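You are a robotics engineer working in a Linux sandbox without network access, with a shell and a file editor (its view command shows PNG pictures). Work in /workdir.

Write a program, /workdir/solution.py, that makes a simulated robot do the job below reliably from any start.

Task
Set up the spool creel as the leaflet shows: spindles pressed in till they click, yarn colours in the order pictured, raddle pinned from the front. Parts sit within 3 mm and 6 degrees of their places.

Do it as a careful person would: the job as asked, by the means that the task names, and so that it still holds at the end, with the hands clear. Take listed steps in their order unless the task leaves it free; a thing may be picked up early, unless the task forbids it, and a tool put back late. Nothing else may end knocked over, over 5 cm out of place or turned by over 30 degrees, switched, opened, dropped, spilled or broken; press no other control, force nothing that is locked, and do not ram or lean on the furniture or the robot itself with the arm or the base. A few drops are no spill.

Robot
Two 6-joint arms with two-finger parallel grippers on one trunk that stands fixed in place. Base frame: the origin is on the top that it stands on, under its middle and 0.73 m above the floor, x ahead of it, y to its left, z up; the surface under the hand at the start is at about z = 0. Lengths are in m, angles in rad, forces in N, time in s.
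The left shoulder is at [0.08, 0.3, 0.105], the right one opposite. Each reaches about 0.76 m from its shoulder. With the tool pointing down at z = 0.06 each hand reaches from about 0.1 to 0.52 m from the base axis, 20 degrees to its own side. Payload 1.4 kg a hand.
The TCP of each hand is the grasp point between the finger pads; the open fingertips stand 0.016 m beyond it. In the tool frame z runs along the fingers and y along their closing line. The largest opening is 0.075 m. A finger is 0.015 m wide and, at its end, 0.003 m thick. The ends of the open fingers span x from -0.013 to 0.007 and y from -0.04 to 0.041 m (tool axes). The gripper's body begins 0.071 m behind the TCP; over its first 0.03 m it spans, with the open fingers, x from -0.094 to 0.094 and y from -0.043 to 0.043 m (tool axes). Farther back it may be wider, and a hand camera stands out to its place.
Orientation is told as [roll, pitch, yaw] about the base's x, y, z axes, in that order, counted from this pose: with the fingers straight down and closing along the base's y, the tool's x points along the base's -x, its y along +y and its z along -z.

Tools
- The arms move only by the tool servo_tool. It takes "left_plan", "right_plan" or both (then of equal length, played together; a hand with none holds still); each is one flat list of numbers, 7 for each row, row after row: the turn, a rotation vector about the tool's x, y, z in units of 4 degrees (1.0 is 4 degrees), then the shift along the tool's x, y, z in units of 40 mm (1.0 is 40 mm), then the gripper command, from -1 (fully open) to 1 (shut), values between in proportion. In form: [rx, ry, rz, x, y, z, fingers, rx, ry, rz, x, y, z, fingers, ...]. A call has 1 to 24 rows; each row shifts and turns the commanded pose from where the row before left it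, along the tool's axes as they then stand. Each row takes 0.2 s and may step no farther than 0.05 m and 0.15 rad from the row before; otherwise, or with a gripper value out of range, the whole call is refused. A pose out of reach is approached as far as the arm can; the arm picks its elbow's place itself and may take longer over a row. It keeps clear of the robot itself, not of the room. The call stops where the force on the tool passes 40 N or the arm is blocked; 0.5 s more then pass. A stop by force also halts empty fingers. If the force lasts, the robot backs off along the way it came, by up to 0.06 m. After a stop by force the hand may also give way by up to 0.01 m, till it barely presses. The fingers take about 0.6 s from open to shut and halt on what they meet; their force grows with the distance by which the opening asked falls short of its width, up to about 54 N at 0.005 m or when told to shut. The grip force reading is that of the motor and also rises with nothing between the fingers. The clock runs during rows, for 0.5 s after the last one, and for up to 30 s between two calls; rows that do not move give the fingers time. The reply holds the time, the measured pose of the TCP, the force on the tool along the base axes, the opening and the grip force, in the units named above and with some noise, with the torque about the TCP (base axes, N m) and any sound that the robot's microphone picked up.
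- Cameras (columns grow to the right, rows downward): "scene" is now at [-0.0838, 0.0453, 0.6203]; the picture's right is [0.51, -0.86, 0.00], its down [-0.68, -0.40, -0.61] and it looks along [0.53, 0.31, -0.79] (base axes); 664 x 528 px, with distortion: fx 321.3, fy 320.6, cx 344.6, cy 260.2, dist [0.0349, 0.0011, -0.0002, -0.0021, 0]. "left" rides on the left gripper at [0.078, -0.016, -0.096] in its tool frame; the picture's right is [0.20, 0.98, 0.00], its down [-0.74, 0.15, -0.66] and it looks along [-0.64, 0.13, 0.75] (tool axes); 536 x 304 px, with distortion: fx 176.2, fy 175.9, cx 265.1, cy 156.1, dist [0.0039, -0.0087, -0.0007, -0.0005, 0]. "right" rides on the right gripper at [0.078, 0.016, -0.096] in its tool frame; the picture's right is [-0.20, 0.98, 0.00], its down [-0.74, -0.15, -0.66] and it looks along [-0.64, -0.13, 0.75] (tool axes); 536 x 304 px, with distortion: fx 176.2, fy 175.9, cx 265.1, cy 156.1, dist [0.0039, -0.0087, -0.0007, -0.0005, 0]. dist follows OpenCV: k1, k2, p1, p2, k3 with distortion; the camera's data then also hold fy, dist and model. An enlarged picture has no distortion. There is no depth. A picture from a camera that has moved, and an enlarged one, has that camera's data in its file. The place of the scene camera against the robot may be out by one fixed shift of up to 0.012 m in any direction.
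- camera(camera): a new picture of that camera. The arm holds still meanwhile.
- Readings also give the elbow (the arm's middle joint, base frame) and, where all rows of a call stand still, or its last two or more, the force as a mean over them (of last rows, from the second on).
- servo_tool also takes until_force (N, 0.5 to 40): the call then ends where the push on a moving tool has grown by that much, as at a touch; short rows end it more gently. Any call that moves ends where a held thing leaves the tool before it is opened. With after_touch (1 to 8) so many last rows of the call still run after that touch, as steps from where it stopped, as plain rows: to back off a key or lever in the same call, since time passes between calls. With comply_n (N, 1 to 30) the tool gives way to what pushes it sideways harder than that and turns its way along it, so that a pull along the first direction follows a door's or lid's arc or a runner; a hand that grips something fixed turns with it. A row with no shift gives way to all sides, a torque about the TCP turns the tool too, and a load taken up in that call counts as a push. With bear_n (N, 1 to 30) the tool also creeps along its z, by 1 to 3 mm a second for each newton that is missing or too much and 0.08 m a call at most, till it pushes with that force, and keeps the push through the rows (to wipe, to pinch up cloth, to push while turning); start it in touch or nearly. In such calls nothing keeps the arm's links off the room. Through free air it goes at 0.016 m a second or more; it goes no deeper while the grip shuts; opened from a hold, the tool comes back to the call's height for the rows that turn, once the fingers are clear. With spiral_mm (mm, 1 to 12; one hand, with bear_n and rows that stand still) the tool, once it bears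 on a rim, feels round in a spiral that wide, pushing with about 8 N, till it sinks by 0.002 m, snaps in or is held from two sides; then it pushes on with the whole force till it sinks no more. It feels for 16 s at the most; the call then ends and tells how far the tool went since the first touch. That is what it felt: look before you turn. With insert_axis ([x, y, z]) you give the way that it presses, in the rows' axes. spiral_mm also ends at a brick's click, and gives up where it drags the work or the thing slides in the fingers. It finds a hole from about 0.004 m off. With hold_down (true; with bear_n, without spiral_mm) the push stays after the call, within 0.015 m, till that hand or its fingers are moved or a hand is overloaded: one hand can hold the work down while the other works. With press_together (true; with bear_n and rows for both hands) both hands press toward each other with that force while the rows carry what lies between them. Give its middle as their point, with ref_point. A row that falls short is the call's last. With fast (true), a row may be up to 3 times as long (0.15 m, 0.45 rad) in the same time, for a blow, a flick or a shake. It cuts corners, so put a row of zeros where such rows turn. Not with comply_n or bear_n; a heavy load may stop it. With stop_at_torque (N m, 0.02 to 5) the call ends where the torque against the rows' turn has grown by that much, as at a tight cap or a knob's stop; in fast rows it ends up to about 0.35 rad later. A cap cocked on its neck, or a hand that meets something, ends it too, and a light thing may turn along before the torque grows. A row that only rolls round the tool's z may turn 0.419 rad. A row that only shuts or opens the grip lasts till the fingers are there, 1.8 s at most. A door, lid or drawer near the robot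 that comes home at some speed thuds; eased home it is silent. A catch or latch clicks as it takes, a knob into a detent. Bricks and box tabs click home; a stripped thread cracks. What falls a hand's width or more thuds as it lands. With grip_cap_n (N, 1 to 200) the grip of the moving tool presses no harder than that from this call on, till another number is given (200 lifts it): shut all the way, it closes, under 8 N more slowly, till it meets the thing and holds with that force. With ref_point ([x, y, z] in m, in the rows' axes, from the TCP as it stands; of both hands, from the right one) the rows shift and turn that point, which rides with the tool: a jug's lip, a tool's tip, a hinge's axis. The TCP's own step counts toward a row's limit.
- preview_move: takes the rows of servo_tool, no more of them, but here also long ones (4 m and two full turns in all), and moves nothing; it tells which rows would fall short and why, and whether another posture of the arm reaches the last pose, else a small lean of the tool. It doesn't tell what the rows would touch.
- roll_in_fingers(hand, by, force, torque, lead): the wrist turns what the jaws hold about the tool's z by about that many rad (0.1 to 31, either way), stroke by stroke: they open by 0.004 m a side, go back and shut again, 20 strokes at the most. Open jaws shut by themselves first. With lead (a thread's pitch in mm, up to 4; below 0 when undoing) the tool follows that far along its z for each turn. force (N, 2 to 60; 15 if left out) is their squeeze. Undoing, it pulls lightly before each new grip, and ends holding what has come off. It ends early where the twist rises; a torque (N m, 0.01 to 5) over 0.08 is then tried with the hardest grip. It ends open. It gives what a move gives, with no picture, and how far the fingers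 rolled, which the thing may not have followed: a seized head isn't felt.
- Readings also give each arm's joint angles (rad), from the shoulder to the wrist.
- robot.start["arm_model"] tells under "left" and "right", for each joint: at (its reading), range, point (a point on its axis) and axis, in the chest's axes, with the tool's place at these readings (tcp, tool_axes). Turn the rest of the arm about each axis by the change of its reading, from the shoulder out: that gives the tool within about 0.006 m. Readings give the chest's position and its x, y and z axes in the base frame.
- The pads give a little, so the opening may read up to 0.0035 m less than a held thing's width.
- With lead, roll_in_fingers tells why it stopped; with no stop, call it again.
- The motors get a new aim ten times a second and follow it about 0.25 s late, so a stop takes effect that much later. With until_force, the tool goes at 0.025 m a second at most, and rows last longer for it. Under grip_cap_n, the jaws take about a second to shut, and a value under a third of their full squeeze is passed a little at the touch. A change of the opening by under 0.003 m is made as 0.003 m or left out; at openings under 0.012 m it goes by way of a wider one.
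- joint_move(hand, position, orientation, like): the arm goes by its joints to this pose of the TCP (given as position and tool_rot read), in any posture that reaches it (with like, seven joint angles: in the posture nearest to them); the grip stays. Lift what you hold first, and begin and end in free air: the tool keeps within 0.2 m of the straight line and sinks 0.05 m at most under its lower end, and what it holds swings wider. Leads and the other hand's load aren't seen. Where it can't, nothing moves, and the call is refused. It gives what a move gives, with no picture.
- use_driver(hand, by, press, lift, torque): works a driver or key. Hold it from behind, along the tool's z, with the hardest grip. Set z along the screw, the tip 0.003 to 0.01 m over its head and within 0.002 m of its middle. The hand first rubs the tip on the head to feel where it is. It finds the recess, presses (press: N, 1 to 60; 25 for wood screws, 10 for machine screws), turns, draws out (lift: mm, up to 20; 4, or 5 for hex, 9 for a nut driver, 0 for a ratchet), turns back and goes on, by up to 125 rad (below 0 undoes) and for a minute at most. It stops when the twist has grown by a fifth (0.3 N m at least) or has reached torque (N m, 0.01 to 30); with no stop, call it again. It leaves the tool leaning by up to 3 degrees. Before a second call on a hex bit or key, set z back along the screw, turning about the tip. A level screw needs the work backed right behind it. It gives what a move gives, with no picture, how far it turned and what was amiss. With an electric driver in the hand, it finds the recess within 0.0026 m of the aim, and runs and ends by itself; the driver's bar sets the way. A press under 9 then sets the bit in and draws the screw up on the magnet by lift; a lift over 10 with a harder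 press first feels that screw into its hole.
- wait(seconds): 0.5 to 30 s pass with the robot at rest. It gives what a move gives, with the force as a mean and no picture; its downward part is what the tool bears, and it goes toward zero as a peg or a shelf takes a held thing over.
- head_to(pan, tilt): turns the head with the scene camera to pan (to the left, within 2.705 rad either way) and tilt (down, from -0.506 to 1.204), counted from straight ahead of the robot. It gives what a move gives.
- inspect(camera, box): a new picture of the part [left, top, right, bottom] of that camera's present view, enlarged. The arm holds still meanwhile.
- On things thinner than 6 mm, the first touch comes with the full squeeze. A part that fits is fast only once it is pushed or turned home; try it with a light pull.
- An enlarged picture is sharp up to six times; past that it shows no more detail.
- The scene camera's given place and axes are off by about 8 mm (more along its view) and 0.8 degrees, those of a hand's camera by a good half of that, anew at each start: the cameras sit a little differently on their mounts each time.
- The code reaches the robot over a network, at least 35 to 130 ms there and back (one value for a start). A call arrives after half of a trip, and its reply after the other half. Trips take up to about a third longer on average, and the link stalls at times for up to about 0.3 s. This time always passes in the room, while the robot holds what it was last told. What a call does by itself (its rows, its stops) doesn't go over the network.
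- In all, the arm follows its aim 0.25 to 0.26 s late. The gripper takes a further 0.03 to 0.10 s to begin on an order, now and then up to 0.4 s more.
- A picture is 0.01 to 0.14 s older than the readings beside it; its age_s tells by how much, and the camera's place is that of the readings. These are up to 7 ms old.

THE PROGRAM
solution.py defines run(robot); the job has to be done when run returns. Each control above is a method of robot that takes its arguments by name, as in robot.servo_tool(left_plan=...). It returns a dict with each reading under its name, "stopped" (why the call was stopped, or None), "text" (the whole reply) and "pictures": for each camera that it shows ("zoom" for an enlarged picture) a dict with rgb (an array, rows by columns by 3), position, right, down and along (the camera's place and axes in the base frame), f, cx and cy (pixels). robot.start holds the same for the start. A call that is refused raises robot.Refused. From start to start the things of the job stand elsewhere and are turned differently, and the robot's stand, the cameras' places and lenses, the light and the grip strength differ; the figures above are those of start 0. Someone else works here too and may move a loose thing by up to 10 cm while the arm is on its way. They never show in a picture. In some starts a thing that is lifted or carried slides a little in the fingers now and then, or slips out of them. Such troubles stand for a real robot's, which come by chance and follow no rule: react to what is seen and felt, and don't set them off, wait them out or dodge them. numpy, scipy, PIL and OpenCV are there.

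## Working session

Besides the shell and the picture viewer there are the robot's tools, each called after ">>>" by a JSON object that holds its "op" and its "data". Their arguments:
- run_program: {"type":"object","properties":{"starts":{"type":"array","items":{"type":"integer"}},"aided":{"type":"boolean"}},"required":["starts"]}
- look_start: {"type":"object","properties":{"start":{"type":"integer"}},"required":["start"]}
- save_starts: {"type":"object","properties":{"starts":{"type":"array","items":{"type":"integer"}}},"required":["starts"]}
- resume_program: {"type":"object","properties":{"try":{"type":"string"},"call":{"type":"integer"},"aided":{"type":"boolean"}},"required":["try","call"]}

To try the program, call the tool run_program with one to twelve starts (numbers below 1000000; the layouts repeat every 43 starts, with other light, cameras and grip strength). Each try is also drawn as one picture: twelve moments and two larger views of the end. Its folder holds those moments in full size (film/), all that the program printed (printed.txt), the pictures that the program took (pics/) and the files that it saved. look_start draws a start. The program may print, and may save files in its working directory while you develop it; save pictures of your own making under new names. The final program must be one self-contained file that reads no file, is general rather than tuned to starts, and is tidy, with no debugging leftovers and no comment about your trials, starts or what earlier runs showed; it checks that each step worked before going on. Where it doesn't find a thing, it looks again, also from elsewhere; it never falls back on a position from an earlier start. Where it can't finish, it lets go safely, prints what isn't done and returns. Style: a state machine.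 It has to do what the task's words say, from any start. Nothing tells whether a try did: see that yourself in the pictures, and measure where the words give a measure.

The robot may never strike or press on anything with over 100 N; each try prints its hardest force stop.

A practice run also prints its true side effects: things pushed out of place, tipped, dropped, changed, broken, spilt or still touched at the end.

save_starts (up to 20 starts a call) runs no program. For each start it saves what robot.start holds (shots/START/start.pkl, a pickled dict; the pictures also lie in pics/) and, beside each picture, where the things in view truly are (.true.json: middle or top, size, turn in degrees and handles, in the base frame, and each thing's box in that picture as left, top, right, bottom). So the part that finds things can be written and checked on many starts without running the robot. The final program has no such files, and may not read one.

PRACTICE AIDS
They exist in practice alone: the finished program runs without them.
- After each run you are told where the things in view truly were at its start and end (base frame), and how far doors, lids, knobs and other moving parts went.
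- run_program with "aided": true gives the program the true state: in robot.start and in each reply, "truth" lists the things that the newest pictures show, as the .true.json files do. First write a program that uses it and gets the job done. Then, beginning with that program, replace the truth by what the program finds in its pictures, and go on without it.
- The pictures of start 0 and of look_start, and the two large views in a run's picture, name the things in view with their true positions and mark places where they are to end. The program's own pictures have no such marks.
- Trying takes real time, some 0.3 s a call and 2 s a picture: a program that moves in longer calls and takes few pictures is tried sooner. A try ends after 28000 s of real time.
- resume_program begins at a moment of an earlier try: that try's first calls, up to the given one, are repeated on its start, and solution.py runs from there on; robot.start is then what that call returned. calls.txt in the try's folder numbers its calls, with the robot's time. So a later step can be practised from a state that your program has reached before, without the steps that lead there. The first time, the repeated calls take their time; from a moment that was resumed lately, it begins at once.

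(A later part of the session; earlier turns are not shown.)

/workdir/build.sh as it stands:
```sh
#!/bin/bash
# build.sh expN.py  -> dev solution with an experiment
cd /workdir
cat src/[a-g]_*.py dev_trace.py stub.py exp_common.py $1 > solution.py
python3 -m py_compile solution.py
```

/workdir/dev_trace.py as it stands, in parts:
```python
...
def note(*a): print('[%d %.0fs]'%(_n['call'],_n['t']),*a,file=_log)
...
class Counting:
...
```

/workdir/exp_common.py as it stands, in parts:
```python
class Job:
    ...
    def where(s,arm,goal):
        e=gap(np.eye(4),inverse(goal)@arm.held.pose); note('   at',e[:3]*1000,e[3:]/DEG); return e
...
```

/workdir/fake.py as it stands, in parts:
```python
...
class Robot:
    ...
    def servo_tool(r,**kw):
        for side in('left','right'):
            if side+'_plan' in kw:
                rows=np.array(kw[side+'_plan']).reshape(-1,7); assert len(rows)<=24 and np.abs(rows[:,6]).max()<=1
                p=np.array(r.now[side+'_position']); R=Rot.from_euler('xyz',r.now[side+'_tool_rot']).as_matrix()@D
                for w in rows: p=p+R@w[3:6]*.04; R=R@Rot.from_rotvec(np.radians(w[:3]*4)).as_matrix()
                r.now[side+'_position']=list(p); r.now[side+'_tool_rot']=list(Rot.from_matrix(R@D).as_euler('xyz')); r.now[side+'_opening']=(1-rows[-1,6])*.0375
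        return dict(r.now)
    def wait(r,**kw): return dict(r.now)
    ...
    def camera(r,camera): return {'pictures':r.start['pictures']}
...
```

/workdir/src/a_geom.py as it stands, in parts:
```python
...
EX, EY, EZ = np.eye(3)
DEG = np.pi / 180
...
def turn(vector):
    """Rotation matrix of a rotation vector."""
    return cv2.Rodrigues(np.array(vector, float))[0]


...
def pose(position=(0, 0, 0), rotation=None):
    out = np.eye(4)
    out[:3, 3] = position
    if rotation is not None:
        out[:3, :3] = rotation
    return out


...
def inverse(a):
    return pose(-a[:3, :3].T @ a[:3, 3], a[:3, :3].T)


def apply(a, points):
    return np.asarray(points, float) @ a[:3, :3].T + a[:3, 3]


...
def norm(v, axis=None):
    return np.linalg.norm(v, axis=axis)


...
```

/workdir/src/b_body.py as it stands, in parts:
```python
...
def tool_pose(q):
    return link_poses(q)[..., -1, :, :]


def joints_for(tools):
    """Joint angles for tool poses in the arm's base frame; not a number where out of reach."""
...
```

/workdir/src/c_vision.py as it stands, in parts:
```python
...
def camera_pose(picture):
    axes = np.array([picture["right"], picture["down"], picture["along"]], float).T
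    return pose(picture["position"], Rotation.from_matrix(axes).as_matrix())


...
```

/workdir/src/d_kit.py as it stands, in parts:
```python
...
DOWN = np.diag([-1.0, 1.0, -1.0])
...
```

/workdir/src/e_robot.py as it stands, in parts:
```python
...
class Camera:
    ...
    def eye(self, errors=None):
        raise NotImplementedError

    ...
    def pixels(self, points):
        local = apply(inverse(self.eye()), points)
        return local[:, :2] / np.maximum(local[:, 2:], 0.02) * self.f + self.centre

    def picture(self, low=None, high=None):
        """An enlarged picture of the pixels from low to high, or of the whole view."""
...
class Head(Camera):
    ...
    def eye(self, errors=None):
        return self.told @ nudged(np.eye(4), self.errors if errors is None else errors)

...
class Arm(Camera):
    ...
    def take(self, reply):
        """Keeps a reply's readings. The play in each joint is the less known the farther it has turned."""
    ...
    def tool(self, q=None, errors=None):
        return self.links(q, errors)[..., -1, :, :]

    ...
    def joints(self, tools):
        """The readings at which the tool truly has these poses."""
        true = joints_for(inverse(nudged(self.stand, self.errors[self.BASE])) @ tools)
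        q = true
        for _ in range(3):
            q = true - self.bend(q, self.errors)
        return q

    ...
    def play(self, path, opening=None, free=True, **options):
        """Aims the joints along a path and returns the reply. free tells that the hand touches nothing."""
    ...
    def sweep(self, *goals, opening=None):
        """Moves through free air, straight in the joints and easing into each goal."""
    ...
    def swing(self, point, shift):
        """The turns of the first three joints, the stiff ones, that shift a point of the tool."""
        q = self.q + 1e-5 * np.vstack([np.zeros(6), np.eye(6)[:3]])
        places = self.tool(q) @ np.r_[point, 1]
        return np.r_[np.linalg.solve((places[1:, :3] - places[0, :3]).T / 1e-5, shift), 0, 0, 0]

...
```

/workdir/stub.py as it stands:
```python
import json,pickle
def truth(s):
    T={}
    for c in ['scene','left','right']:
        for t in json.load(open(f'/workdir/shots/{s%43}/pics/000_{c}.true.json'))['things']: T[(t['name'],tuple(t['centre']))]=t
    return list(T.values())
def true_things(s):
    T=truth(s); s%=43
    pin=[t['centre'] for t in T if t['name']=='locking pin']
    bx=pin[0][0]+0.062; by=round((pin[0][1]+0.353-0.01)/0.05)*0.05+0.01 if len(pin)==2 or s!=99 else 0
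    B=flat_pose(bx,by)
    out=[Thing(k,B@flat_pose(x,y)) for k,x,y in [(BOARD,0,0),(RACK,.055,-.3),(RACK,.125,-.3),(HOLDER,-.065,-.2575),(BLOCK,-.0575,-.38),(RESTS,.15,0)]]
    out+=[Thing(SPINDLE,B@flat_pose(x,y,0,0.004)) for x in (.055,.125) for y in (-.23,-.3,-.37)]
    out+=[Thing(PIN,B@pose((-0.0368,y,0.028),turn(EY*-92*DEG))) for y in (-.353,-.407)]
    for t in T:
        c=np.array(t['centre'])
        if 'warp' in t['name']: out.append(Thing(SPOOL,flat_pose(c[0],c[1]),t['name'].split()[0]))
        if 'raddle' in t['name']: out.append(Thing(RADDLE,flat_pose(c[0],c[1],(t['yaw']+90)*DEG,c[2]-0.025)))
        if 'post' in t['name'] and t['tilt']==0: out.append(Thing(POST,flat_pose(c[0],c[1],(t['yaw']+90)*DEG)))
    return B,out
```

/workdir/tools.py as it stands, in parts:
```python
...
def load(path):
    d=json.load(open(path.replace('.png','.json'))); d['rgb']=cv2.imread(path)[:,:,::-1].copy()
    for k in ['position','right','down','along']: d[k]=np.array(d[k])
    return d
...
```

```bash
cd /workdir && cat runs/028*/out.txt | grep -v rows; python3 -c "
import pickle,numpy as np
np.set_printoptions(precision=1,suppress=True,linewidth=200)
L=pickle.load(open('runs/028_start0/log.pkl','rb'))
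for t,n,q0,a0,a,d,q in L[36:66]: print(n,'want',d[:3]*1e3,'daim',(a-a0)[:3]*1e3,'moved',(q-q0)*1e3,'e',(a-q)[:3]*1e3)
"
```

```text
[38 32s] 15 plain rms [1.98 2.23 1.88] med [1.79 1.38 1.61] edge [  5.32   7.61 -11.69  -1.09  -2.64 -14.1 ]
[74 59s] 15 comply rms [1.9  0.95 1.27] med [0.99 0.8  0.79] edge [ 5.42  0.89 -3.42  6.72 -3.95 -6.49]
[110 94s] 15 plain2 rms [1.95 1.67 2.15] med [1.51 1.35 1.29] edge [ 4.19  0.35  0.08  1.93 -4.22 -5.42]
[147 124s] 40 plain rms [1.66 1.63 1.69] med [1.36 1.4  1.57] edge [ 1.85 -4.87  2.98  6.22 -5.05 -2.01]
[183 151s] 40 comply rms [1.34 1.53 1.36] med [0.99 1.01 0.97] edge [  5.84  -3.01   1.53   0.65 -10.24  -1.02]
[219 186s] 40 plain2 rms [1.83 2.12 1.37] med [1.14 0.95 1.05] edge [ 5.28 -3.63  2.52  3.8  -6.41 -1.98]
comply want [  2.8 -11.7   8.6] daim [ -0.8 -19.5  25.5] moved [ -0.8 -12.7  19.1   2.5   0.3  -0.7] e [ 5.3 -2.5 -7.7]
comply want [  3.5   3.1 -13.3] daim [ 3.5  9.  -8.3] moved [  3.8   6.2 -10.4   0.2  -0.5   1.7] e [ 5.   0.4 -5.7]
comply want [-0.2 -2.8 -3.2] daim [ 0.  -5.7 -3.2] moved [ 3.2 -2.6 -1.3 -1.1 -2.1  0.1] e [ 1.8 -2.7 -7.6]
comply want [-8.9  1.4 -6.6] daim [-12.4   4.5  -6.6] moved [-14.1   1.4  -6.4   1.    2.2  -1. ] e [ 3.5  0.4 -7.8]
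comply want [ 4.   0.9 -1.3] daim [ 5.5  0.9 -1.3] moved [ 4.2  0.4  0.4 -1.8 -0.3  1.1] e [ 4.8  0.8 -9.4]
comply want [-0.1 -1.1  0.3] daim [ 0.  -4.6  2. ] moved [ 0.3  0.1 -1.7  1.6 -0.1  0.3] e [ 4.5 -3.9 -5.7]
comply want [ 6.1  8.5 -4.1] daim [ 6.3 13.2 -7.8] moved [ 4.9  4.6 -2.7 -0.9  0.  -0.1] e [  5.9   4.7 -10.9]
comply want [ 1.1  3.1 -0.4] daim [ 1.1  3.1 -0.4] moved [ 1.1  0.7 -0.4 -0.3  0.3 -0.9] e [  6.    7.1 -10.9]
comply want [0.  2.2 0.3] daim [0.  2.2 5.4] moved [-1.5  5.3  1.6 -2.   0.5 -1.4] e [ 7.5  3.9 -7.1]
comply want [  6.  -16.7   7.4] daim [  4.5 -24.5   7.4] moved [  9.2 -13.4   2.    3.4  -2.7   2.1] e [ 2.8 -7.2 -1.7]
comply want [-1.7 -0.4  1.6] daim [-1.  -0.4  1.6] moved [ 0.1 -0.4  0.   0.3 -0.   0.1] e [ 1.6 -7.2 -0.2]
comply want [-1.8  0.3  1.2] daim [-1.8  0.   1.2] moved [-1.1 -2.1  4.5  0.6  0.3 -1. ] e [ 0.8 -5.1 -3.5]
comply want [ -4.6  16.9 -13.3] daim [ -4.6  25.9 -20.6] moved [ -7.4  15.7 -13.1  -2.6   2.1  -0.4] e [  3.7   5.1 -11.1]
comply want [ 1.6 -1.1  2.7] daim [  0.7 -13.4  10.2] moved [ 0.3 -3.3  2.7  0.6 -0.1  0.3] e [ 4.1 -5.  -3.5]
comply want [ 1.3  2.7 -0.7] daim [ 1.3 12.8 -8.3] moved [ 0.8  2.4 -1.1  0.6  0.1 -0.2] e [  4.6   5.3 -10.7]
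comply want [  1.1 -13.3  14.6] daim [  1.1 -23.7  21.9] moved [  0.3 -15.2  16.1  -0.9  -0.3   1.2] e [ 5.4 -3.2 -5. ]
comply want [ 0.9  1.1 -0.5] daim [ 0.9  9.6 -6.2] moved [ 0.7  1.1  0.6  0.4  0.1 -0.3] e [  5.7   5.3 -11.8]
comply want [ 0.2  0.3 -1.4] daim [ 0.   0.  -1.4] moved [ 0.1  0.5 -1.   0.5 -0.   0.1] e [  5.5   4.8 -12.2]
comply want [ 1.4  1.6 -1.6] daim [ 1.5  2.1 -1.6] moved [ 0.7  3.3 -3.6 -1.7 -0.2  0.6] e [  6.4   3.6 -10.3]
comply want [ 0.8 -3.1  3.8] daim [ 0.8 -9.9  9.1] moved [ 1.3 -0.5  1.4  3.1  0.2 -0.6] e [ 5.9 -5.8 -2.6]
comply want [-0.6  0.  -1. ] daim [-2.8  0.  -8.7] moved [ 0.6 -1.4 -4.2 -0.4 -1.7 -1.4] e [ 2.5 -4.4 -7.1]
comply want [-7.8  9.9 -1.9] daim [-7.8 17.9 -1.9] moved [-8.3  8.5  1.3 -0.8  1.9  0.7] e [  2.9   5.  -10.2]
comply want [-0.9  0.8 -2.4] daim [-0.9  0.8 -2.4] moved [-1.6  0.6 -0.1 -2.5  0.4 -1.5] e [  3.6   5.2 -12.5]
comply want [ 0.6 -1.9  0.4] daim [  2.9 -12.9  10.4] moved [ 0.4 -1.1 -0.7  1.8 -0.1  0.4] e [ 6.1 -6.5 -1.5]
comply want [  2.  -13.4   5.4] daim [  2.  -13.4   5.4] moved [  3.4 -12.9   4.1   1.8  -0.4   1.3] e [ 4.8 -7.  -0.2]
comply want [-1.2  1.1 -0.8] daim [ -2.4  13.3 -13.1] moved [-2.7  1.6 -0.5 -3.1  0.2 -0.6] e [  5.1   4.7 -12.8]
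comply want [ 1.4 -3.2  3.2] daim [  1.1 -14.9  15.8] moved [-0.7 -6.3  9.4  2.8  0.3 -0.7] e [ 6.9 -3.9 -6.5]
comply want [  6.8  16.5 -13.5] daim [  6.8  25.1 -19.9] moved [  5.8  15.3 -14.1  -1.2   0.1  -0.2] e [  8.    5.9 -12.2]
comply want [1.  0.1 1.9] daim [1.  0.  7.6] moved [ 3.1  2.8  0.8 -0.6  0.   0.1] e [ 5.9  3.1 -5.4]
comply want [-2.1 -3.3  1.7] daim [ -2.9 -10.3   1.7] moved [-3.5 -0.6 -0.9  1.5  0.1 -0.5] e [ 6.4 -6.6 -2.8]
```

```bash
cd /workdir && cat > exp8.py <<'EOF'
def run(robot):
    j=Job(Counting(robot)); L,R=j.arms; rng=np.random.default_rng(0); log=[]
    L.sweep(np.array([0,-0.1,0.03,1.2,0,0]))
    G=pose((.36,.45,0.11),turn(EZ*.4)@turn(-EY*15*DEG)@DOWN)
    L.sweep(L.joints(G)); robot.wait(seconds=3)
    np.set_printoptions(precision=3)
    def row(r):
        L.take(r); v=robot.camera(camera='left')['pictures']['left']; cq=joints_for(inverse(L.stand)@camera_pose(v)@inverse(L.mount))
        return np.r_[L.read[:3,3],L.q,r['left_joint angles'],cq]*1000
    r=robot.wait(seconds=0.5); note({k:v for k,v in r.items() if k.startswith('left')}); note({k:v for k,v in robot.camera(camera='left')['pictures']['left'].items() if k!='rgb'})
    for name,f in [('wait',lambda k:robot.wait(seconds=0.5)),('zero',lambda k:robot.servo_tool(left_plan=[0,0,0,0,0,0,-1])),('tiny',lambda k:robot.servo_tool(left_plan=[0,0,0,0,0.0015*(-1)**k,0,-1]))]:
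        P=np.array([row(f(k)) for k in range(10)])
        note(name); 
        for a,b,n in [(0,3,'pos'),(3,9,'q'),(9,16,'joints'),(16,22,'camq')]: note('  ',n,P[:,a:b].std(0))
EOF
./build.sh exp8.py
```

```text
(no output)
```

>>> {"op": "run_program", "data": {"starts": [0]}}

```text
start 0: the program ran to its end; ended at 36 s after 65 calls; force stops 0; side effects: none; picture: runs/029_start0/film.png
truly, at the start (base frame, m): blue warp spool middle [0.327, 0.695, 0.034], turned -92.0 degrees; orange warp spool middle [0.136, 0.556, 0.034], turned -98.0 degrees; cream warp spool middle [0.49, 0.687, 0.034], turned -93.0 degrees; green warp spool middle [0.102, 0.663, 0.034], turned 119.0 degrees; yellow warp spool middle [0.268, 0.574, 0.034], turned -91.0 degrees; red warp spool middle [0.506, 0.609, 0.034], turned 124.0 degrees; forked post middle [0.45, -0.089, 0.043], turned 79.0 degrees; forked post middle [0.247, -0.087, 0.043], turned 136.0 degrees; raddle middle [0.458, 0.36, 0.027], turned -90.0 degrees; locking pin middle [0.246, 0.007, 0.028], turned -90.0 degrees; locking pin middle [0.246, -0.047, 0.028], turned -90.0 degrees; spool spindle middle [0.363, 0.13, 0.057], turned -90.0 degrees; spool spindle middle [0.363, 0.06, 0.057], turned -90.0 degrees; spool spindle middle [0.363, -0.01, 0.057], turned -90.0 degrees; spool spindle middle [0.433, 0.13, 0.057], turned -90.0 degrees; spool spindle middle [0.433, 0.06, 0.057], turned -90.0 degrees
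truly, at the end (base frame, m): blue warp spool middle [0.327, 0.695, 0.034], turned -92.0 degrees; orange warp spool middle [0.136, 0.556, 0.034], turned -98.0 degrees; green warp spool middle [0.102, 0.663, 0.034], turned 119.0 degrees; yellow warp spool middle [0.268, 0.574, 0.034], turned -91.0 degrees; red warp spool middle [0.506, 0.609, 0.034], turned 124.0 degrees; forked post middle [0.45, -0.089, 0.043], turned 79.0 degrees; forked post middle [0.247, -0.087, 0.043], turned 136.0 degrees; raddle middle [0.458, 0.36, 0.027], turned -90.0 degrees; locking pin middle [0.246, 0.007, 0.028], turned -90.0 degrees; locking pin middle [0.246, -0.047, 0.028], turned -90.0 degrees; spool spindle middle [0.363, 0.13, 0.057], turned -90.0 degrees; spool spindle middle [0.363, 0.06, 0.057], turned -90.0 degrees; spool spindle middle [0.363, -0.01, 0.057], turned -90.0 degrees; spool spindle middle [0.433, 0.13, 0.057], turned -90.0 degrees; spool spindle middle [0.433, 0.06, 0.057], turned -90.0 degrees; spool spindle middle [0.433, -0.01, 0.057], turned -90.0 degrees
```

```bash
cd /workdir && cat runs/029*/out.txt | grep -v rows
```

```text
[2 5s] {'left_position': [0.3611, 0.4515, 0.1105], 'left_tool_rot': [-0.004, -0.26, 0.398], 'left_contact_force': [-0.3, -1.3, 1.2], 'left_mean force': [-0.49, -0.93, 1.88], 'left_wrist_torque': [-0.01, 0.07, 0.09], 'left_opening': 0.0751, 'left_grasp_force': 0.0, 'left_joint angles': [-0.468, 0.175, 0.0, 1.681, 1.028, 1.55, -0.066], 'left_elbow': [0.1193, 0.3299, 0.3651]}
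[2 5s] {'position': array([0.274, 0.398, 0.183]), 'right': array([-0.562,  0.826, -0.055]), 'down': array([0.442, 0.355, 0.824]), 'along': array([ 0.7  ,  0.439, -0.564]), 'f': 176.2, 'cx': 265.1, 'cy': 156.1, 'fy': 175.9, 'dist': array([ 0.004, -0.009, -0.001, -0.001,  0.   ]), 'model': 'radial', 'age_s': 0.043}
[2 5s] wait
[2 5s]    pos [0.045 0.081 0.224]
[2 5s]    q [0.213 0.569 0.618 0.596 0.106 0.193]
[2 5s]    joints [0.    0.    0.    0.    0.    0.    0.917]
[2 5s]    camq [0.012 0.273 0.203 0.121 0.067 0.057]
[2 5s] zero
[2 5s]    pos [0.04  0.    0.066]
[2 5s]    q [0.054 0.142 0.227 0.251 0.014 0.052]
[2 5s]    joints [0.   0.4  0.   0.3  0.   0.98 0.  ]
[2 5s]    camq [0.111 0.163 0.161 0.17  0.095 0.169]
[2 5s] tiny
[2 5s]    pos [0.361 0.485 0.847]
[2 5s]    q [1.576 1.138 4.446 3.46  0.593 0.748]
[2 5s]    joints [2.    1.342 0.    4.244 3.239 0.6   0.   ]
[2 5s]    camq [1.76  1.242 4.24  3.017 0.389 0.586]
```

```bash
cd /workdir && cat > exp8.py <<'EOF'
def run(robot):
    j=Job(Counting(robot)); L,R=j.arms; rng=np.random.default_rng(0); log=[]
    L.sweep(np.array([0,-0.1,0.03,1.2,0,0]))
    G=pose((.33,.40,0.11),turn(EZ*.4)@turn(-EY*15*DEG)@DOWN)
    L.sweep(L.joints(G)); robot.wait(seconds=3)
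    px=L.pixels(apply(j.B,[(0,0.075,0.024)]))[0]
    def row(name,r):
        L.take(r); v=L.picture(px-30,px+30); log.append((name,L.q,L.read,v.told,v.f,v.centre,v.rgb))
    row('start',robot.wait(seconds=.5))
    for name,step,kw in [('tiny',lambda k:(0,0.0015*(-1)**k,0),{}),('tinyc',lambda k:(0,0.0015*(-1)**k,0),dict(comply_n=30)),
                         ('y',lambda k:(0,0.0125,0),{}),('yc',lambda k:(0,0.0125,0),dict(comply_n=30)),
                         ('x',lambda k:(0.0125,0,0),{}),('xc',lambda k:(0.0125,0,0),dict(comply_n=30))]:
        for k in range(12): row(name,robot.servo_tool(left_plan=[0,0,0,*step(k),-1],**kw))
    pickle.dump(log,open('log.pkl','wb'))
EOF
./build.sh exp8.py
cat > an8.py <<'EOF'
import pickle,numpy as np,cv2,glob
exec(open('src/a_geom.py').read())
np.set_printoptions(precision=2,suppress=True,linewidth=200)
L=pickle.load(open(sorted(glob.glob('runs/*'))[-1]+'/log.pkl','rb'))
for a,b in zip(L,L[1:]):
    ga,gb=(cv2.GaussianBlur(cv2.cvtColor(x[6],cv2.COLOR_RGB2GRAY).astype(np.float32),(0,0),1) for x in(a,b))
    (dx,dy),r=cv2.phaseCorrelate(ga,gb,cv2.createHanningWindow(ga.shape[::-1],cv2.CV_32F))
    c=np.array(ga.shape[::-1])/2; ray=a[3][:3,:3]@np.r_[(c-a[5])/a[4],1]; p=a[3][:3,3]+ray*(0.024-a[3][2,3])/ray[2]
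    l=apply(inverse(b[3]),p); pr=l[:2]/l[2]*b[4]+b[5]-c; s=l[2]/b[4]*1000
    print(b[0],'img',np.array([dx,dy])*s,'pred',pr*s,'dpos',(b[2][:3,3]-a[2][:3,3])*1000,'dq',((b[1]-a[1])*1000).round(1))
EOF
```

```text
(no output)
```

>>> {"op": "run_program", "data": {"starts": [0]}}

```text
start 0: the program ran to its end; ended at 67 s after 149 calls; force stops 0; side effects: none; picture: runs/030_start0/film.png
truly, at the start (base frame, m): blue warp spool middle [0.327, 0.695, 0.034], turned -92.0 degrees; orange warp spool middle [0.136, 0.556, 0.034], turned -98.0 degrees; cream warp spool middle [0.49, 0.687, 0.034], turned -93.0 degrees; green warp spool middle [0.102, 0.663, 0.034], turned 119.0 degrees; yellow warp spool middle [0.268, 0.574, 0.034], turned -91.0 degrees; red warp spool middle [0.506, 0.609, 0.034], turned 124.0 degrees; forked post middle [0.45, -0.089, 0.043], turned 79.0 degrees; forked post middle [0.247, -0.087, 0.043], turned 136.0 degrees; raddle middle [0.458, 0.36, 0.027], turned -90.0 degrees; locking pin middle [0.246, 0.007, 0.028], turned -90.0 degrees; locking pin middle [0.246, -0.047, 0.028], turned -90.0 degrees; spool spindle middle [0.363, 0.13, 0.057], turned -90.0 degrees; spool spindle middle [0.363, 0.06, 0.057], turned -90.0 degrees; spool spindle middle [0.363, -0.01, 0.057], turned -90.0 degrees; spool spindle middle [0.433, 0.13, 0.057], turned -90.0 degrees; spool spindle middle [0.433, 0.06, 0.057], turned -90.0 degrees
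truly, at the end (base frame, m): blue warp spool middle [0.327, 0.695, 0.034], turned -92.0 degrees; orange warp spool middle [0.136, 0.556, 0.034], turned -98.0 degrees; cream warp spool middle [0.49, 0.687, 0.034], turned -93.0 degrees; green warp spool middle [0.102, 0.663, 0.034], turned 119.0 degrees; yellow warp spool middle [0.268, 0.574, 0.034], turned -91.0 degrees; red warp spool middle [0.506, 0.609, 0.034], turned 124.0 degrees; forked post middle [0.45, -0.089, 0.043], turned 79.0 degrees; forked post middle [0.247, -0.087, 0.043], turned 136.0 degrees; raddle middle [0.458, 0.36, 0.027], turned -90.0 degrees; locking pin middle [0.246, 0.007, 0.028], turned -90.0 degrees; locking pin middle [0.246, -0.047, 0.028], turned -90.0 degrees; spool spindle middle [0.363, 0.13, 0.057], turned -90.0 degrees; spool spindle middle [0.363, 0.06, 0.057], turned -90.0 degrees; spool spindle middle [0.363, -0.01, 0.057], turned -90.0 degrees; spool spindle middle [0.433, 0.13, 0.057], turned -90.0 degrees; spool spindle middle [0.433, 0.06, 0.057], turned -90.0 degrees
```

```bash
cd /workdir && python3 an8.py
```

```text
tiny img [0.09 0.09] pred [-0.04  0.04] dpos [ 0.1  0.  -0.4] dq [-0.1  0.5  1.1 -1.6  0.  -0.1]
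tiny img [-1.26  1.03] pred [-1.33  0.79] dpos [-0.9  0.9 -0.9] dq [ 4.1  0.1  3.4 -1.5 -0.4  1. ]
tiny img [ 0.05 -0.09] pred [ 0.1  -0.12] dpos [ 0.1  0.1 -0.1] dq [ 0.2  0.5 -0.1 -0.4 -0.1  0.2]
tiny img [-0.08  0.14] pred [-0.08  0.1 ] dpos [-0.1  0.   0. ] dq [ 0.1 -0.4  0.4 -0.  -0.   0.1]
tiny img [-0.05  0.07] pred [-0.02  0.02] dpos [0. 0. 0.] dq [0. 0. 0. 0. 0. 0.]
tiny img [-0.04  0.07] pred [-0.08  0.16] dpos [-0.1  0.   0. ] dq [ 0.1 -0.4  0.4 -0.  -0.   0.1]
tiny img [-0.04  0.06] pred [-0.02  0.02] dpos [ 0.   0.  -0.1] dq [ 0.   0.   0.4 -0.4  0.   0. ]
tiny img [-0.04  0.06] pred [-0.01  0.01] dpos [-0.1  0.   0. ] dq [ 0.1 -0.4  0.4  0.  -0.   0.1]
tiny img [ 0.26 -0.57] pred [-0.   -0.32] dpos [ 0.4  0.3 -0.3] dq [ 0.4  0.1  1.2 -3.3  0.7 -2.5]
tiny img [ 0.01 -0.04] pred [ 0.72 -0.02] dpos [ 0.4 -0.5  0.4] dq [-2.1  0.6 -2.2  1.6  0.  -0.1]
tiny img [-0.14  0.61] pred [-0.43  0.59] dpos [-0.5  0.1 -0.5] dq [ 1.   0.3  1.5  0.1 -0.3  0.9]
tiny img [ 0.03 -0.06] pred [ 0.77 -0.01] dpos [ 0.4 -0.5  0.2] dq [-2.2 -1.1  0.5 -1.3  0.1 -0.1]
tinyc img [ 0.02 -0.09] pred [ 0.01 -0.03] dpos [0. 0. 0.] dq [0. 0. 0. 0. 0. 0.]
tinyc img [ 0.02 -0.08] pred [ 0.02 -0.02] dpos [0.1 0.  0.1] dq [-0.1  0.3 -0.7  0.4  0.  -0.1]
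tinyc img [ 0.03 -0.09] pred [ 0.06 -0.16] dpos [0. 0. 0.] dq [0. 0. 0. 0. 0. 0.]
tinyc img [ 0.02 -0.06] pred [-0.07 -0.09] dpos [0. 0. 0.] dq [0. 0. 0. 0. 0. 0.]
tinyc img [ 0.01 -0.06] pred [ 0.01 -0.03] dpos [0.1 0.  0.1] dq [-0.1  0.3 -0.7  0.4  0.  -0.1]
tinyc img [ 0.02 -0.08] pred [ 0.   -0.01] dpos [0.  0.1 0. ] dq [ 0.3  0.1 -0.1 -0.  -0.1  0.3]
tinyc img [ 0.02 -0.05] pred [ 0.08 -0.09] dpos [0. 0. 0.] dq [0. 0. 0. 0. 0. 0.]
tinyc img [ 0.02 -0.05] pred [-0.   -0.08] dpos [0. 0. 0.] dq [0. 0. 0. 0. 0. 0.]
tinyc img [ 0.01 -0.05] pred [-0.01 -0.01] dpos [0.  0.  0.1] dq [ 0.  -0.  -0.4  0.4  0.   0. ]
tinyc img [ 0.01 -0.04] pred [ 0.   -0.02] dpos [0.1 0.  0. ] dq [-0.1  0.4 -0.4  0.   0.  -0.1]
tinyc img [ 0.   -0.05] pred [ 0.   -0.01] dpos [0. 0. 0.] dq [0. 0. 0. 0. 0. 0.]
tinyc img [ 0.01 -0.03] pred [-0.   -0.01] dpos [0. 0. 0.] dq [0. 0. 0. 0. 0. 0.]
y img [ 0.02 -0.05] pred [ 0.   -0.01] dpos [0. 0. 0.] dq [0. 0. 0. 0. 0. 0.]
y img [ 0.05 -0.24] pred [-0.22 -0.38] dpos [0.1 0.4 0.2] dq [ 1.1 -1.   0.3 -1.3  0.3 -0.8]
y img [-0.28 -0.12] pred [-0.92 -0.17] dpos [-0.5  0.8 -0.3] dq [ 2.6 -0.6  1.8 -1.1  1.1 -0.4]
y img [-0.88 -0.12] pred [-0.77 -0.36] dpos [-0.1  1.   0.1] dq [ 3.4  1.  -1.4  0.4 -0.3  1.3]
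y img [-0.03 -0.01] pred [-0.01  0.01] dpos [0. 0. 0.] dq [0. 0. 0. 0. 0. 0.]
y img [-0.03 -0.  ] pred [-0.01 -0.  ] dpos [0.  0.1 0. ] dq [ 0.3  0.1 -0.1 -0.  -0.1  0.3]
y img [-0.03 -0.01] pred [-0.07 -0.05] dpos [0. 0. 0.] dq [0. 0. 0. 0. 0. 0.]
y img [-0.81  0.48] pred [-0.95  0.44] dpos [-0.9  0.6  0. ] dq [ 3.7 -0.6  0.4  2.1 -1.3  0.6]
y img [-0.06  0.05] pred [0.16 0.25] dpos [ 0.   0.  -0.2] dq [ 0.   0.1  0.7 -0.8  0.   0. ]
y img [-1.27 -0.12] pred [-1.82 -0.55] dpos [-0.2  1.3  0. ] dq [ 4.4  1.1 -1.1 -0.  -0.1  0.4]
y img [-0.14  0.02] pred [-0.09 -0.04] dpos [-0.1  0.1  0. ] dq [ 0.4 -0.2  0.2 -0.  -0.1  0.4]
y img [-0.76 -0.07] pred [-0.42  0.13] dpos [-0.4  1.   0. ] dq [ 3.7 -0.   0.  -0.  -0.2  0.7]
yc img [-0.04  0.04] pred [0.   0.07] dpos [0. 0. 0.] dq [0. 0. 0. 0. 0. 0.]
yc img [-0.85 -0.18] pred [-0.93 -0.33] dpos [-0.6  0.8 -0.1] dq [ 3.3 -1.   1.4 -0.4 -0.9  3.2]
yc img [-0.05  0.04] pred [-0.07  0.08] dpos [ 0.   0.  -0.1] dq [ 0.   0.   0.4 -0.4  0.   0. ]
yc img [-0.97 -0.25] pred [-1.09 -0.1 ] dpos [-0.2  0.8  0.1] dq [ 1.7  0.5 -0.9  0.4  1.6  1.6]
yc img [-0.05  0.04] pred [ 0.01 -0.  ] dpos [-0.1  0.   0. ] dq [ 0.1 -0.4  0.4 -0.  -0.   0.1]
yc img [-1.19 -0.29] pred [-1.39 -0.45] dpos [-0.6  1.4 -0.2] dq [ 5.3 -0.1  0.9 -0.9 -1.3  5.1]
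yc img [-0.06  0.03] pred [-0.05 -0.01] dpos [0. 0. 0.] dq [0. 0. 0. 0. 0. 0.]
yc img [-0.35 -0.06] pred [-0.33 -0.08] dpos [-0.2  0.4 -0.1] dq [ 1.5 -0.1  0.5 -0.4 -0.4  1.5]
yc img [-0.5 -0.1] pred [-0.71  0.09] dpos [-0.3  0.3  0.1] dq [ 1.4 -0.7  0.3  0.4 -0.3  1.3]
yc img [-1.   -0.23] pred [-0.83 -0.26] dpos [-0.2  0.9 -0.2] dq [ 2.   2.5 -1.9  1.4  1.7  1. ]
yc img [-0.22 -0.01] pred [-0.47 -0.04] dpos [-0.2  0.3  0. ] dq [ 1.2 -0.3  0.3 -0.  -0.3  1.2]
yc img [-0.36 -0.05] pred [-0.33 -0.05] dpos [-0.3  0.6  0.2] dq [ 2.3 -0.2 -0.6  0.8 -0.6  2.2]
x img [-0.04  0.03] pred [-0.01  0.01] dpos [-0.1  0.   0. ] dq [ 0.1 -0.4  0.3 -0.  -0.   0.1]
x img [-0.73  1.21] pred [-1.06  1.13] dpos [-0.6  0.1 -0.7] dq [ 1.1 -0.8  3.6 -1.7 -0.3  1.1]
x img [-0.01 -0.03] pred [ 0.21 -0.07] dpos [ 0.1 -0.1  0. ] dq [-0.5  0.2 -0.2  0.   0.1 -0.4]
x img [-0.42  1.19] pred [-0.32  1.34] dpos [-0.9 -0.8 -0.3] dq [-1.3 -2.4  3.4  1.  -0.2  0.6]
x img [ 0.   -0.04] pred [ 0.13 -0.03] dpos [0.  0.  0.1] dq [-0.  -1.9  1.6 -1.7  0.1 -0. ]
x img [-0.22  0.1 ] pred [-0.68 -0.06] dpos [-1.1  0.4  0.5] dq [ 2.7 -5.2  3.3 -0.1 -0.4  1.7]
x img [-0.05  0.12] pred [0.11 0.26] dpos [-0.1 -0.2 -0.1] dq [-0.5  1.2 -1.   1.7  0.1 -0.5]
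x img [-0.69  1.5 ] pred [-0.67  1.34] dpos [-1.1 -0.2 -0.5] dq [ 0.9 -2.2  4.   0.2 -0.3  0.8]
x img [-0.03 -0.09] pred [ 0.07 -0.05] dpos [ 0.1 -0.2  0.2] dq [-0.8 -1.8  1.1 -1.3  0.3 -0.8]
x img [0.01 0.16] pred [0.83 0.35] dpos [ 0.1 -1.1 -0.5] dq [-3.7 -1.1  3.1 -2.   0.2 -0.7]
x img [-0.45  1.49] pred [-0.52  1.65] dpos [-1.  -0.5 -0.5] dq [-0.2 -2.2  4.   0.2  0.  -0.3]
x img [ 0.04 -0.08] pred [ 0.02 -0.08] dpos [0.1 0.1 0. ] dq [ 0.2  0.5 -0.5 -0.  -0.   0.2]
xc img [-0.    0.04] pred [0.01 0.  ] dpos [ 0.  -0.1  0. ] dq [-0.3 -0.1  0.1  0.   0.1 -0.3]
xc img [-0.26  0.21] pred [-0.04  0.22] dpos [-0.6 -0.3  0.4] dq [-0.2 -4.5  3.  -0.5 -0.4  1.7]
xc img [-0.03  0.21] pred [-0.11  0.32] dpos [-0.1  0.  -0.2] dq [ 0.1 -0.3  1.1 -0.8  0.5 -1.8]
xc img [-0.39  1.25] pred [-0.52  1.26] dpos [-1.  -0.3 -0.4] dq [ 0.4 -3.8  5.3 -1.5 -0.6  2.3]
xc img [0.02 0.  ] pred [-0.07  0.05] dpos [0. 0. 0.] dq [0. 0. 0. 0. 0. 0.]
xc img [-0.    0.05] pred [0.01 0.07] dpos [ 0.  -0.1 -0.1] dq [-0.3 -0.1  0.5 -0.4  0.1 -0.3]
xc img [-0.32  1.  ] pred [-0.34  0.94] dpos [-1.  -0.6 -0.5] dq [-0.6 -4.2  6.1 -1.8  0.2 -0.6]
xc img [0.01 0.01] pred [ 0.01 -0.02] dpos [0. 0. 0.] dq [0. 0. 0. 0. 0. 0.]
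xc img [-0.34  1.1 ] pred [-0.59  1.65] dpos [-1.  -0.5 -0.3] dq [-0.3 -4.1  5.2 -1.   0.1 -0.3]
xc img [ 0.04 -0.02] pred [0.02 0.02] dpos [0.1 0.  0. ] dq [-0.1  0.4 -0.3 -0.   0.  -0.1]
xc img [-0.1   0.01] pred [ 0.21 -0.16] dpos [-0.5 -0.2  0.5] dq [-0.  -4.   2.   0.   0.1  0. ]
xc img [-0.37  1.23] pred [-0.24  1.41] dpos [-1.1 -0.2 -0.7] dq [ 0.9 -2.1  4.7 -0.6 -0.3  0.8]
```

```bash
cd /workdir && cat > exp7.py <<'EOF'
def run(robot):
    j=Job(Counting(robot)); L,R=j.arms; rng=np.random.default_rng(0); log=[]
    L.sweep(np.array([0,-0.1,0.03,1.2,0,0]))
    tip=np.array([0,0,0.06]); E=np.eye(6); C=dict(comply_n=30)
    for tilt,xy in [(15,(0.36,0.45)),(40,(0.31,0.25))]:
        az=np.arctan2(xy[1]-.3,xy[0]-.06)
        G=pose((*xy,0.11),turn(EZ*az)@turn(-EY*tilt*DEG)@DOWN)
        L.sweep(L.joints(G)); L.play([L.q]*3,free=False)
        for name,kw,wig in [('c-pitch',C,E[3]*0.011),('p-pitch',{},E[3]*0.011),('c-roll',C,E[5]*0.012),('c-none',C,E[5]*0)]:
            edge=np.array([L.STICKING,-L.STICKING])*0.7; out=[]
            for t in range(12):
                goal=apply(G,tip)+rng.normal(0,0.0012,3); res=[]
                for c in range(3):
                    d=L.swing(tip,goal-apply(L.tool(),tip)); q0=L.q; side=(d<0)*1; J=np.arange(6)
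                    act=np.abs(d)>0.0003
                    aim=np.where(act,q0+d+edge[side,J],L.aim); a0=L.aim
                    L.play([aim-wig*np.sign(L.aim-L.q),aim],free=False,**kw)
                    log.append((tilt,name,q0,a0,aim,d,L.q))
                    e=L.aim-L.q
                    edge[side[act],J[act]]=e[act]
                    res.append(norm(goal-apply(L.tool(),tip))*1000)
                out.append(res)
            out=np.array(out); note(tilt,name,'rms',np.sqrt((out**2).mean(0)),'med',np.median(out,0),'edge',edge[:,:3].ravel()*1000)
    pickle.dump(log,open('log.pkl','wb'))
EOF
./build.sh exp7.py
```

```text
(no output)
```

>>> {"op": "run_program", "data": {"starts": [0]}}

```text
start 0: the program ran to its end; ended at 286 s after 293 calls; force stops 0; side effects: none; picture: runs/031_start0/film.png
truly, at the start (base frame, m): blue warp spool middle [0.327, 0.695, 0.034], turned -92.0 degrees; orange warp spool middle [0.136, 0.556, 0.034], turned -98.0 degrees; cream warp spool middle [0.49, 0.687, 0.034], turned -93.0 degrees; green warp spool middle [0.102, 0.663, 0.034], turned 119.0 degrees; yellow warp spool middle [0.268, 0.574, 0.034], turned -91.0 degrees; red warp spool middle [0.506, 0.609, 0.034], turned 124.0 degrees; forked post middle [0.45, -0.089, 0.043], turned 79.0 degrees; forked post middle [0.247, -0.087, 0.043], turned 136.0 degrees; raddle middle [0.458, 0.36, 0.027], turned -90.0 degrees; locking pin middle [0.246, 0.007, 0.028], turned -90.0 degrees; locking pin middle [0.246, -0.047, 0.028], turned -90.0 degrees; spool spindle middle [0.363, 0.13, 0.057], turned -90.0 degrees; spool spindle middle [0.363, 0.06, 0.057], turned -90.0 degrees; spool spindle middle [0.363, -0.01, 0.057], turned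 -90.0 degrees; spool spindle middle [0.433, 0.13, 0.057], turned -90.0 degrees; spool spindle middle [0.433, 0.06, 0.057], turned -90.0 degrees
truly, at the end (base frame, m): blue warp spool middle [0.327, 0.695, 0.034], turned -92.0 degrees; orange warp spool middle [0.136, 0.556, 0.034], turned -98.0 degrees; cream warp spool middle [0.49, 0.687, 0.034], turned -93.0 degrees; yellow warp spool middle [0.268, 0.574, 0.034], turned -91.0 degrees; red warp spool middle [0.506, 0.609, 0.034], turned 124.0 degrees; forked post middle [0.45, -0.089, 0.043], turned 79.0 degrees; forked post middle [0.247, -0.087, 0.043], turned 136.0 degrees; raddle middle [0.458, 0.36, 0.027], turned -90.0 degrees; locking pin middle [0.246, 0.007, 0.028], turned -90.0 degrees; locking pin middle [0.246, -0.047, 0.028], turned -90.0 degrees; spool spindle middle [0.363, 0.13, 0.057], turned -90.0 degrees; spool spindle middle [0.363, 0.06, 0.057], turned -90.0 degrees; spool spindle middle [0.363, -0.01, 0.057], turned -90.0 degrees; spool spindle middle [0.433, 0.13, 0.057], turned -90.0 degrees; spool spindle middle [0.433, 0.06, 0.057], turned -90.0 degrees; spool spindle middle [0.433, -0.01, 0.057], turned -90.0 degrees
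```

```bash
cd /workdir && cat runs/031*/out.txt | grep -v rows; python3 -c "
import pickle,numpy as np
np.set_printoptions(precision=1,suppress=True,linewidth=200)
L=pickle.load(open('runs/031_start0/log.pkl','rb'))
for t,n,q0,a0,a,d,q in L[6:24]: print(n,'want',d[:3]*1e3,'daim',(a-a0)[:3]*1e3,'moved',(q-q0)*1e3,'e',(a-q)*1e3)
"
```

```text
[39 41s] 15 c-pitch rms [1.05 0.84 0.82] med [0.8  0.64 0.73] edge [ 4.4   0.34 -6.54  4.18 -0.23 -5.07]
[75 75s] 15 p-pitch rms [1.86 1.5  1.22] med [1.28 1.   0.89] edge [  8.29   6.98 -11.9    7.95  -2.52 -10.56]
[111 110s] 15 c-roll rms [2.   1.17 1.7 ] med [1.29 1.09 0.61] edge [  7.71   7.27  -7.82   7.91   0.81 -13.08]
[147 144s] 15 c-none rms [1.85 1.38 2.13] med [1.22 1.07 1.11] edge [  6.36   8.66  -6.1    6.55  -0.15 -12.8 ]
[185 183s] 40 c-pitch rms [2.61 1.25 1.33] med [1.27 1.09 0.95] edge [ 8.08 -3.11 -3.49  7.05 -4.33 -3.68]
[221 217s] 40 p-pitch rms [2.32 1.8  2.28] med [1.48 1.36 1.88] edge [ 11.93 -10.24   3.49  12.42 -11.15  -1.71]
[257 252s] 40 c-roll rms [2.42 1.9  1.34] med [1.51 1.62 1.06] edge [ 16.01 -14.09   7.31  18.69 -17.19   4.52]
[293 286s] 40 c-none rms [1.99 1.61 1.08] med [1.   0.99 0.89] edge [ 16.52  -6.58   4.61  14.68 -12.21   0.1 ]
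c-pitch want [ 2.9 11.3 -8.9] daim [ 2.9 11.3 -8.9] moved [  1.2  10.7 -11.1   0.4   0.2  -0.8] e [ 1.5 -0.7  2.3 -9.4 -2.7  2.3]
c-pitch want [1.6 1.  1.7] daim [1.6 1.  1.5] moved [ 2.1  0.1  4.5 -1.5  0.   0.1] e [ 1.   0.2 -0.7 -7.9 -2.7  2.2]
c-pitch want [-0.5 -0.4 -1.1] daim [-1.5 -5.5  1.9] moved [-0.1 -0.8 -1.2 -1.  -0.5  1.8] e [-0.3 -4.4  2.4 -6.9 -2.2  0.4]
c-pitch want [ -1.2 -15.   15.2] daim [ -1.2 -15.   12.1] moved [ -2.  -15.5  14.5   1.1   0.   -0. ] e [ 0.5 -3.9  0.1 -8.  -2.2  0.4]
c-pitch want [ 0.8  1.3 -0.4] daim [1.3 5.5 1.9] moved [ 0.4  3.   0.9  1.1 -0.   0.4] e [ 1.5 -1.4  1.  -9.1 -2.2  0. ]
c-pitch want [ 0.4 -0.7 -2.6] daim [ 0.4 -3.2 -2.6] moved [ 0.  -1.9  0.4 -0.5 -0.   0. ] e [ 1.9 -2.7 -2.  -8.6 -2.2  0. ]
c-pitch want [3.3 3.4 0. ] daim [3.3 4.6 0. ] moved [ 3.9 -0.4  2.5 -2.1 -0.2  0.9] e [ 1.4  2.4 -4.5 -6.5 -2.  -0.8]
c-pitch want [-0.5  2.  -0.2] daim [-1.4  2.   0. ] moved [-0.6  2.1 -0.7  0.5 -0.8 -0.6] e [ 0.6  2.3 -3.8 -7.1 -1.1 -0.3]
c-pitch want [ 0.7  0.4 -0.1] daim [1.4 0.4 0. ] moved [-0.   1.6 -3.1  1.5  0.  -0. ] e [ 2.   1.  -0.7 -8.6 -1.1 -0.3]
c-pitch want [-2.8  1.  -3.7] daim [-4.2  1.  -5. ] moved [-2.7 -2.3  1.  -2.7  1.1 -0.7] e [ 0.5  4.3 -6.7 -5.9 -2.3  0.5]
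c-pitch want [-0.7  0.9 -1.7] daim [-0.7  0.9 -1.7] moved [-1.6  5.7 -7.1  0.4 -0.1  0.4] e [ 1.4 -0.5 -1.3 -6.2 -2.1  0.1]
c-pitch want [ 0.9 -4.5  5. ] daim [ 1.5 -6.6  6.3] moved [ 1.8 -3.6  6.4  0.2  0.1 -0.2] e [ 1.1 -3.5 -1.4 -6.4 -2.2  0.2]
c-pitch want [ 2.2  5.1 -9.2] daim [ 2.2  8.2 -9.1] moved [ 1.4  3.9 -7.2  0.3  0.1 -0.6] e [ 1.9  0.7 -3.3 -6.7 -2.4  0.8]
c-pitch want [ 0.8  1.5 -2.4] daim [ 0.8  1.5 -2.4] moved [ 0.   2.3 -4.2 -0.1 -0.   0. ] e [ 2.7 -0.1 -1.4 -6.6 -2.3  0.8]
c-pitch want [ 0.8 -1.   2. ] daim [ 0.8 -4.3  2.1] moved [ 1.  -3.2  6.6  0.5 -0.2  1. ] e [ 2.5 -1.3 -6.  -7.1 -2.1 -0.2]
c-pitch want [-6.9  0.9 -5.2] daim [-8.   2.1 -0.6] moved [-6.9 -1.4 -0.8 -1.8  0.4 -1.8] e [ 1.4  2.2 -5.8 -5.3 -2.5  1.7]
c-pitch want [-0.   0.9 -2.5] daim [ 0.   0.9 -2.5] moved [-0.9  1.5 -2.2  0.7 -0.3  1. ] e [ 2.3  1.6 -6.2 -6.  -2.3  0.6]
c-pitch want [ 0.9 -0.1 -1.1] daim [ 1.1  0.  -1.1] moved [ 0.8  2.1 -4.4  1.3  0.3 -1.1] e [ 2.6 -0.5 -2.9 -7.3 -2.6  1.8]
```

```bash
cd /workdir && cat > exp7.py <<'EOF'
def run(robot):
    j=Job(Counting(robot)); L,R=j.arms; rng=np.random.default_rng(0); log=[]
    L.sweep(np.array([0,-0.1,0.03,1.2,0,0]))
    tip=np.array([0,0,0.06]); E=np.eye(6); C=dict(comply_n=30)
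    def jm(aim):
        T=L.stand@tool_pose(aim)
        r=robot.joint_move(hand='left',position=[float(v) for v in T[:3,3]],orientation=[float(v) for v in Rotation.from_matrix(T[:3,:3]@DOWN).as_euler('xyz')])
        L.take(r); L.aim=aim; return r
    for tilt,xy in [(15,(0.36,0.45)),(40,(0.31,0.25))]:
        az=np.arctan2(xy[1]-.3,xy[0]-.06)
        G=pose((*xy,0.11),turn(EZ*az)@turn(-EY*tilt*DEG)@DOWN)
        L.sweep(L.joints(G)); r=jm(L.q); note(r['text'][:300],r['t'])
        P=[]
        for k in range(8): r=jm(L.aim); P.append(np.r_[(L.aim-L.q)*1000,r['t']])
        note(np.array(P))
        for name in 'a':
            edge=np.array([L.STICKING,-L.STICKING])*0.7; out=[]
            for t in range(12):
                goal=apply(G,tip)+rng.normal(0,0.0012,3); res=[]
                for c in range(3):
                    d=L.swing(tip,goal-apply(L.tool(),tip)); q0=L.q; side=(d<0)*1; J=np.arange(6)
                    act=np.abs(d)>0.0003
                    aim=np.where(act,q0+d+edge[side,J],L.aim); a0=L.aim
                    jm(aim)
                    log.append((tilt,name,q0,a0,aim,d,L.q))
                    e=L.aim-L.q
                    edge[side[act],J[act]]=e[act]
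                    res.append(norm(goal-apply(L.tool(),tip))*1000)
                out.append(res)
            out=np.array(out); note(tilt,name,'rms',np.sqrt((out**2).mean(0)),'med',np.median(out,0),'edge',edge[:,:3].ravel()*1000)
    pickle.dump(log,open('log.pkl','wb'))
EOF
./build.sh exp7.py
```

```text
(no output)
```

>>> {"op": "run_program", "data": {"starts": [0]}}

```text
start 0: the program ran to its end; ended at 76 s after 93 calls; force stops 0; side effects: none; picture: runs/032_start0/film.png
truly, at the start (base frame, m): blue warp spool middle [0.327, 0.695, 0.034], turned -92.0 degrees; orange warp spool middle [0.136, 0.556, 0.034], turned -98.0 degrees; cream warp spool middle [0.49, 0.687, 0.034], turned -93.0 degrees; green warp spool middle [0.102, 0.663, 0.034], turned 119.0 degrees; yellow warp spool middle [0.268, 0.574, 0.034], turned -91.0 degrees; red warp spool middle [0.506, 0.609, 0.034], turned 124.0 degrees; forked post middle [0.45, -0.089, 0.043], turned 79.0 degrees; forked post middle [0.247, -0.087, 0.043], turned 136.0 degrees; raddle middle [0.458, 0.36, 0.027], turned -90.0 degrees; locking pin middle [0.246, 0.007, 0.028], turned -90.0 degrees; locking pin middle [0.246, -0.047, 0.028], turned -90.0 degrees; spool spindle middle [0.363, 0.13, 0.057], turned -90.0 degrees; spool spindle middle [0.363, 0.06, 0.057], turned -90.0 degrees; spool spindle middle [0.363, -0.01, 0.057], turned -90.0 degrees; spool spindle middle [0.433, 0.13, 0.057], turned -90.0 degrees; spool spindle middle [0.433, 0.06, 0.057], turned -90.0 degrees
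truly, at the end (base frame, m): blue warp spool middle [0.327, 0.695, 0.034], turned -92.0 degrees; orange warp spool middle [0.136, 0.556, 0.034], turned -98.0 degrees; cream warp spool middle [0.49, 0.687, 0.034], turned -93.0 degrees; yellow warp spool middle [0.268, 0.574, 0.034], turned -91.0 degrees; red warp spool middle [0.506, 0.609, 0.034], turned 124.0 degrees; forked post middle [0.45, -0.089, 0.043], turned 79.0 degrees; forked post middle [0.247, -0.087, 0.043], turned 136.0 degrees; raddle middle [0.458, 0.36, 0.027], turned -90.0 degrees; locking pin middle [0.246, 0.007, 0.028], turned -90.0 degrees; locking pin middle [0.246, -0.047, 0.028], turned -90.0 degrees; spool spindle middle [0.363, 0.13, 0.057], turned -90.0 degrees; spool spindle middle [0.363, 0.06, 0.057], turned -90.0 degrees; spool spindle middle [0.363, -0.01, 0.057], turned -90.0 degrees; spool spindle middle [0.433, 0.13, 0.057], turned -90.0 degrees; spool spindle middle [0.433, 0.06, 0.057], turned -90.0 degrees; spool spindle middle [0.433, -0.01, 0.057], turned -90.0 degrees
```

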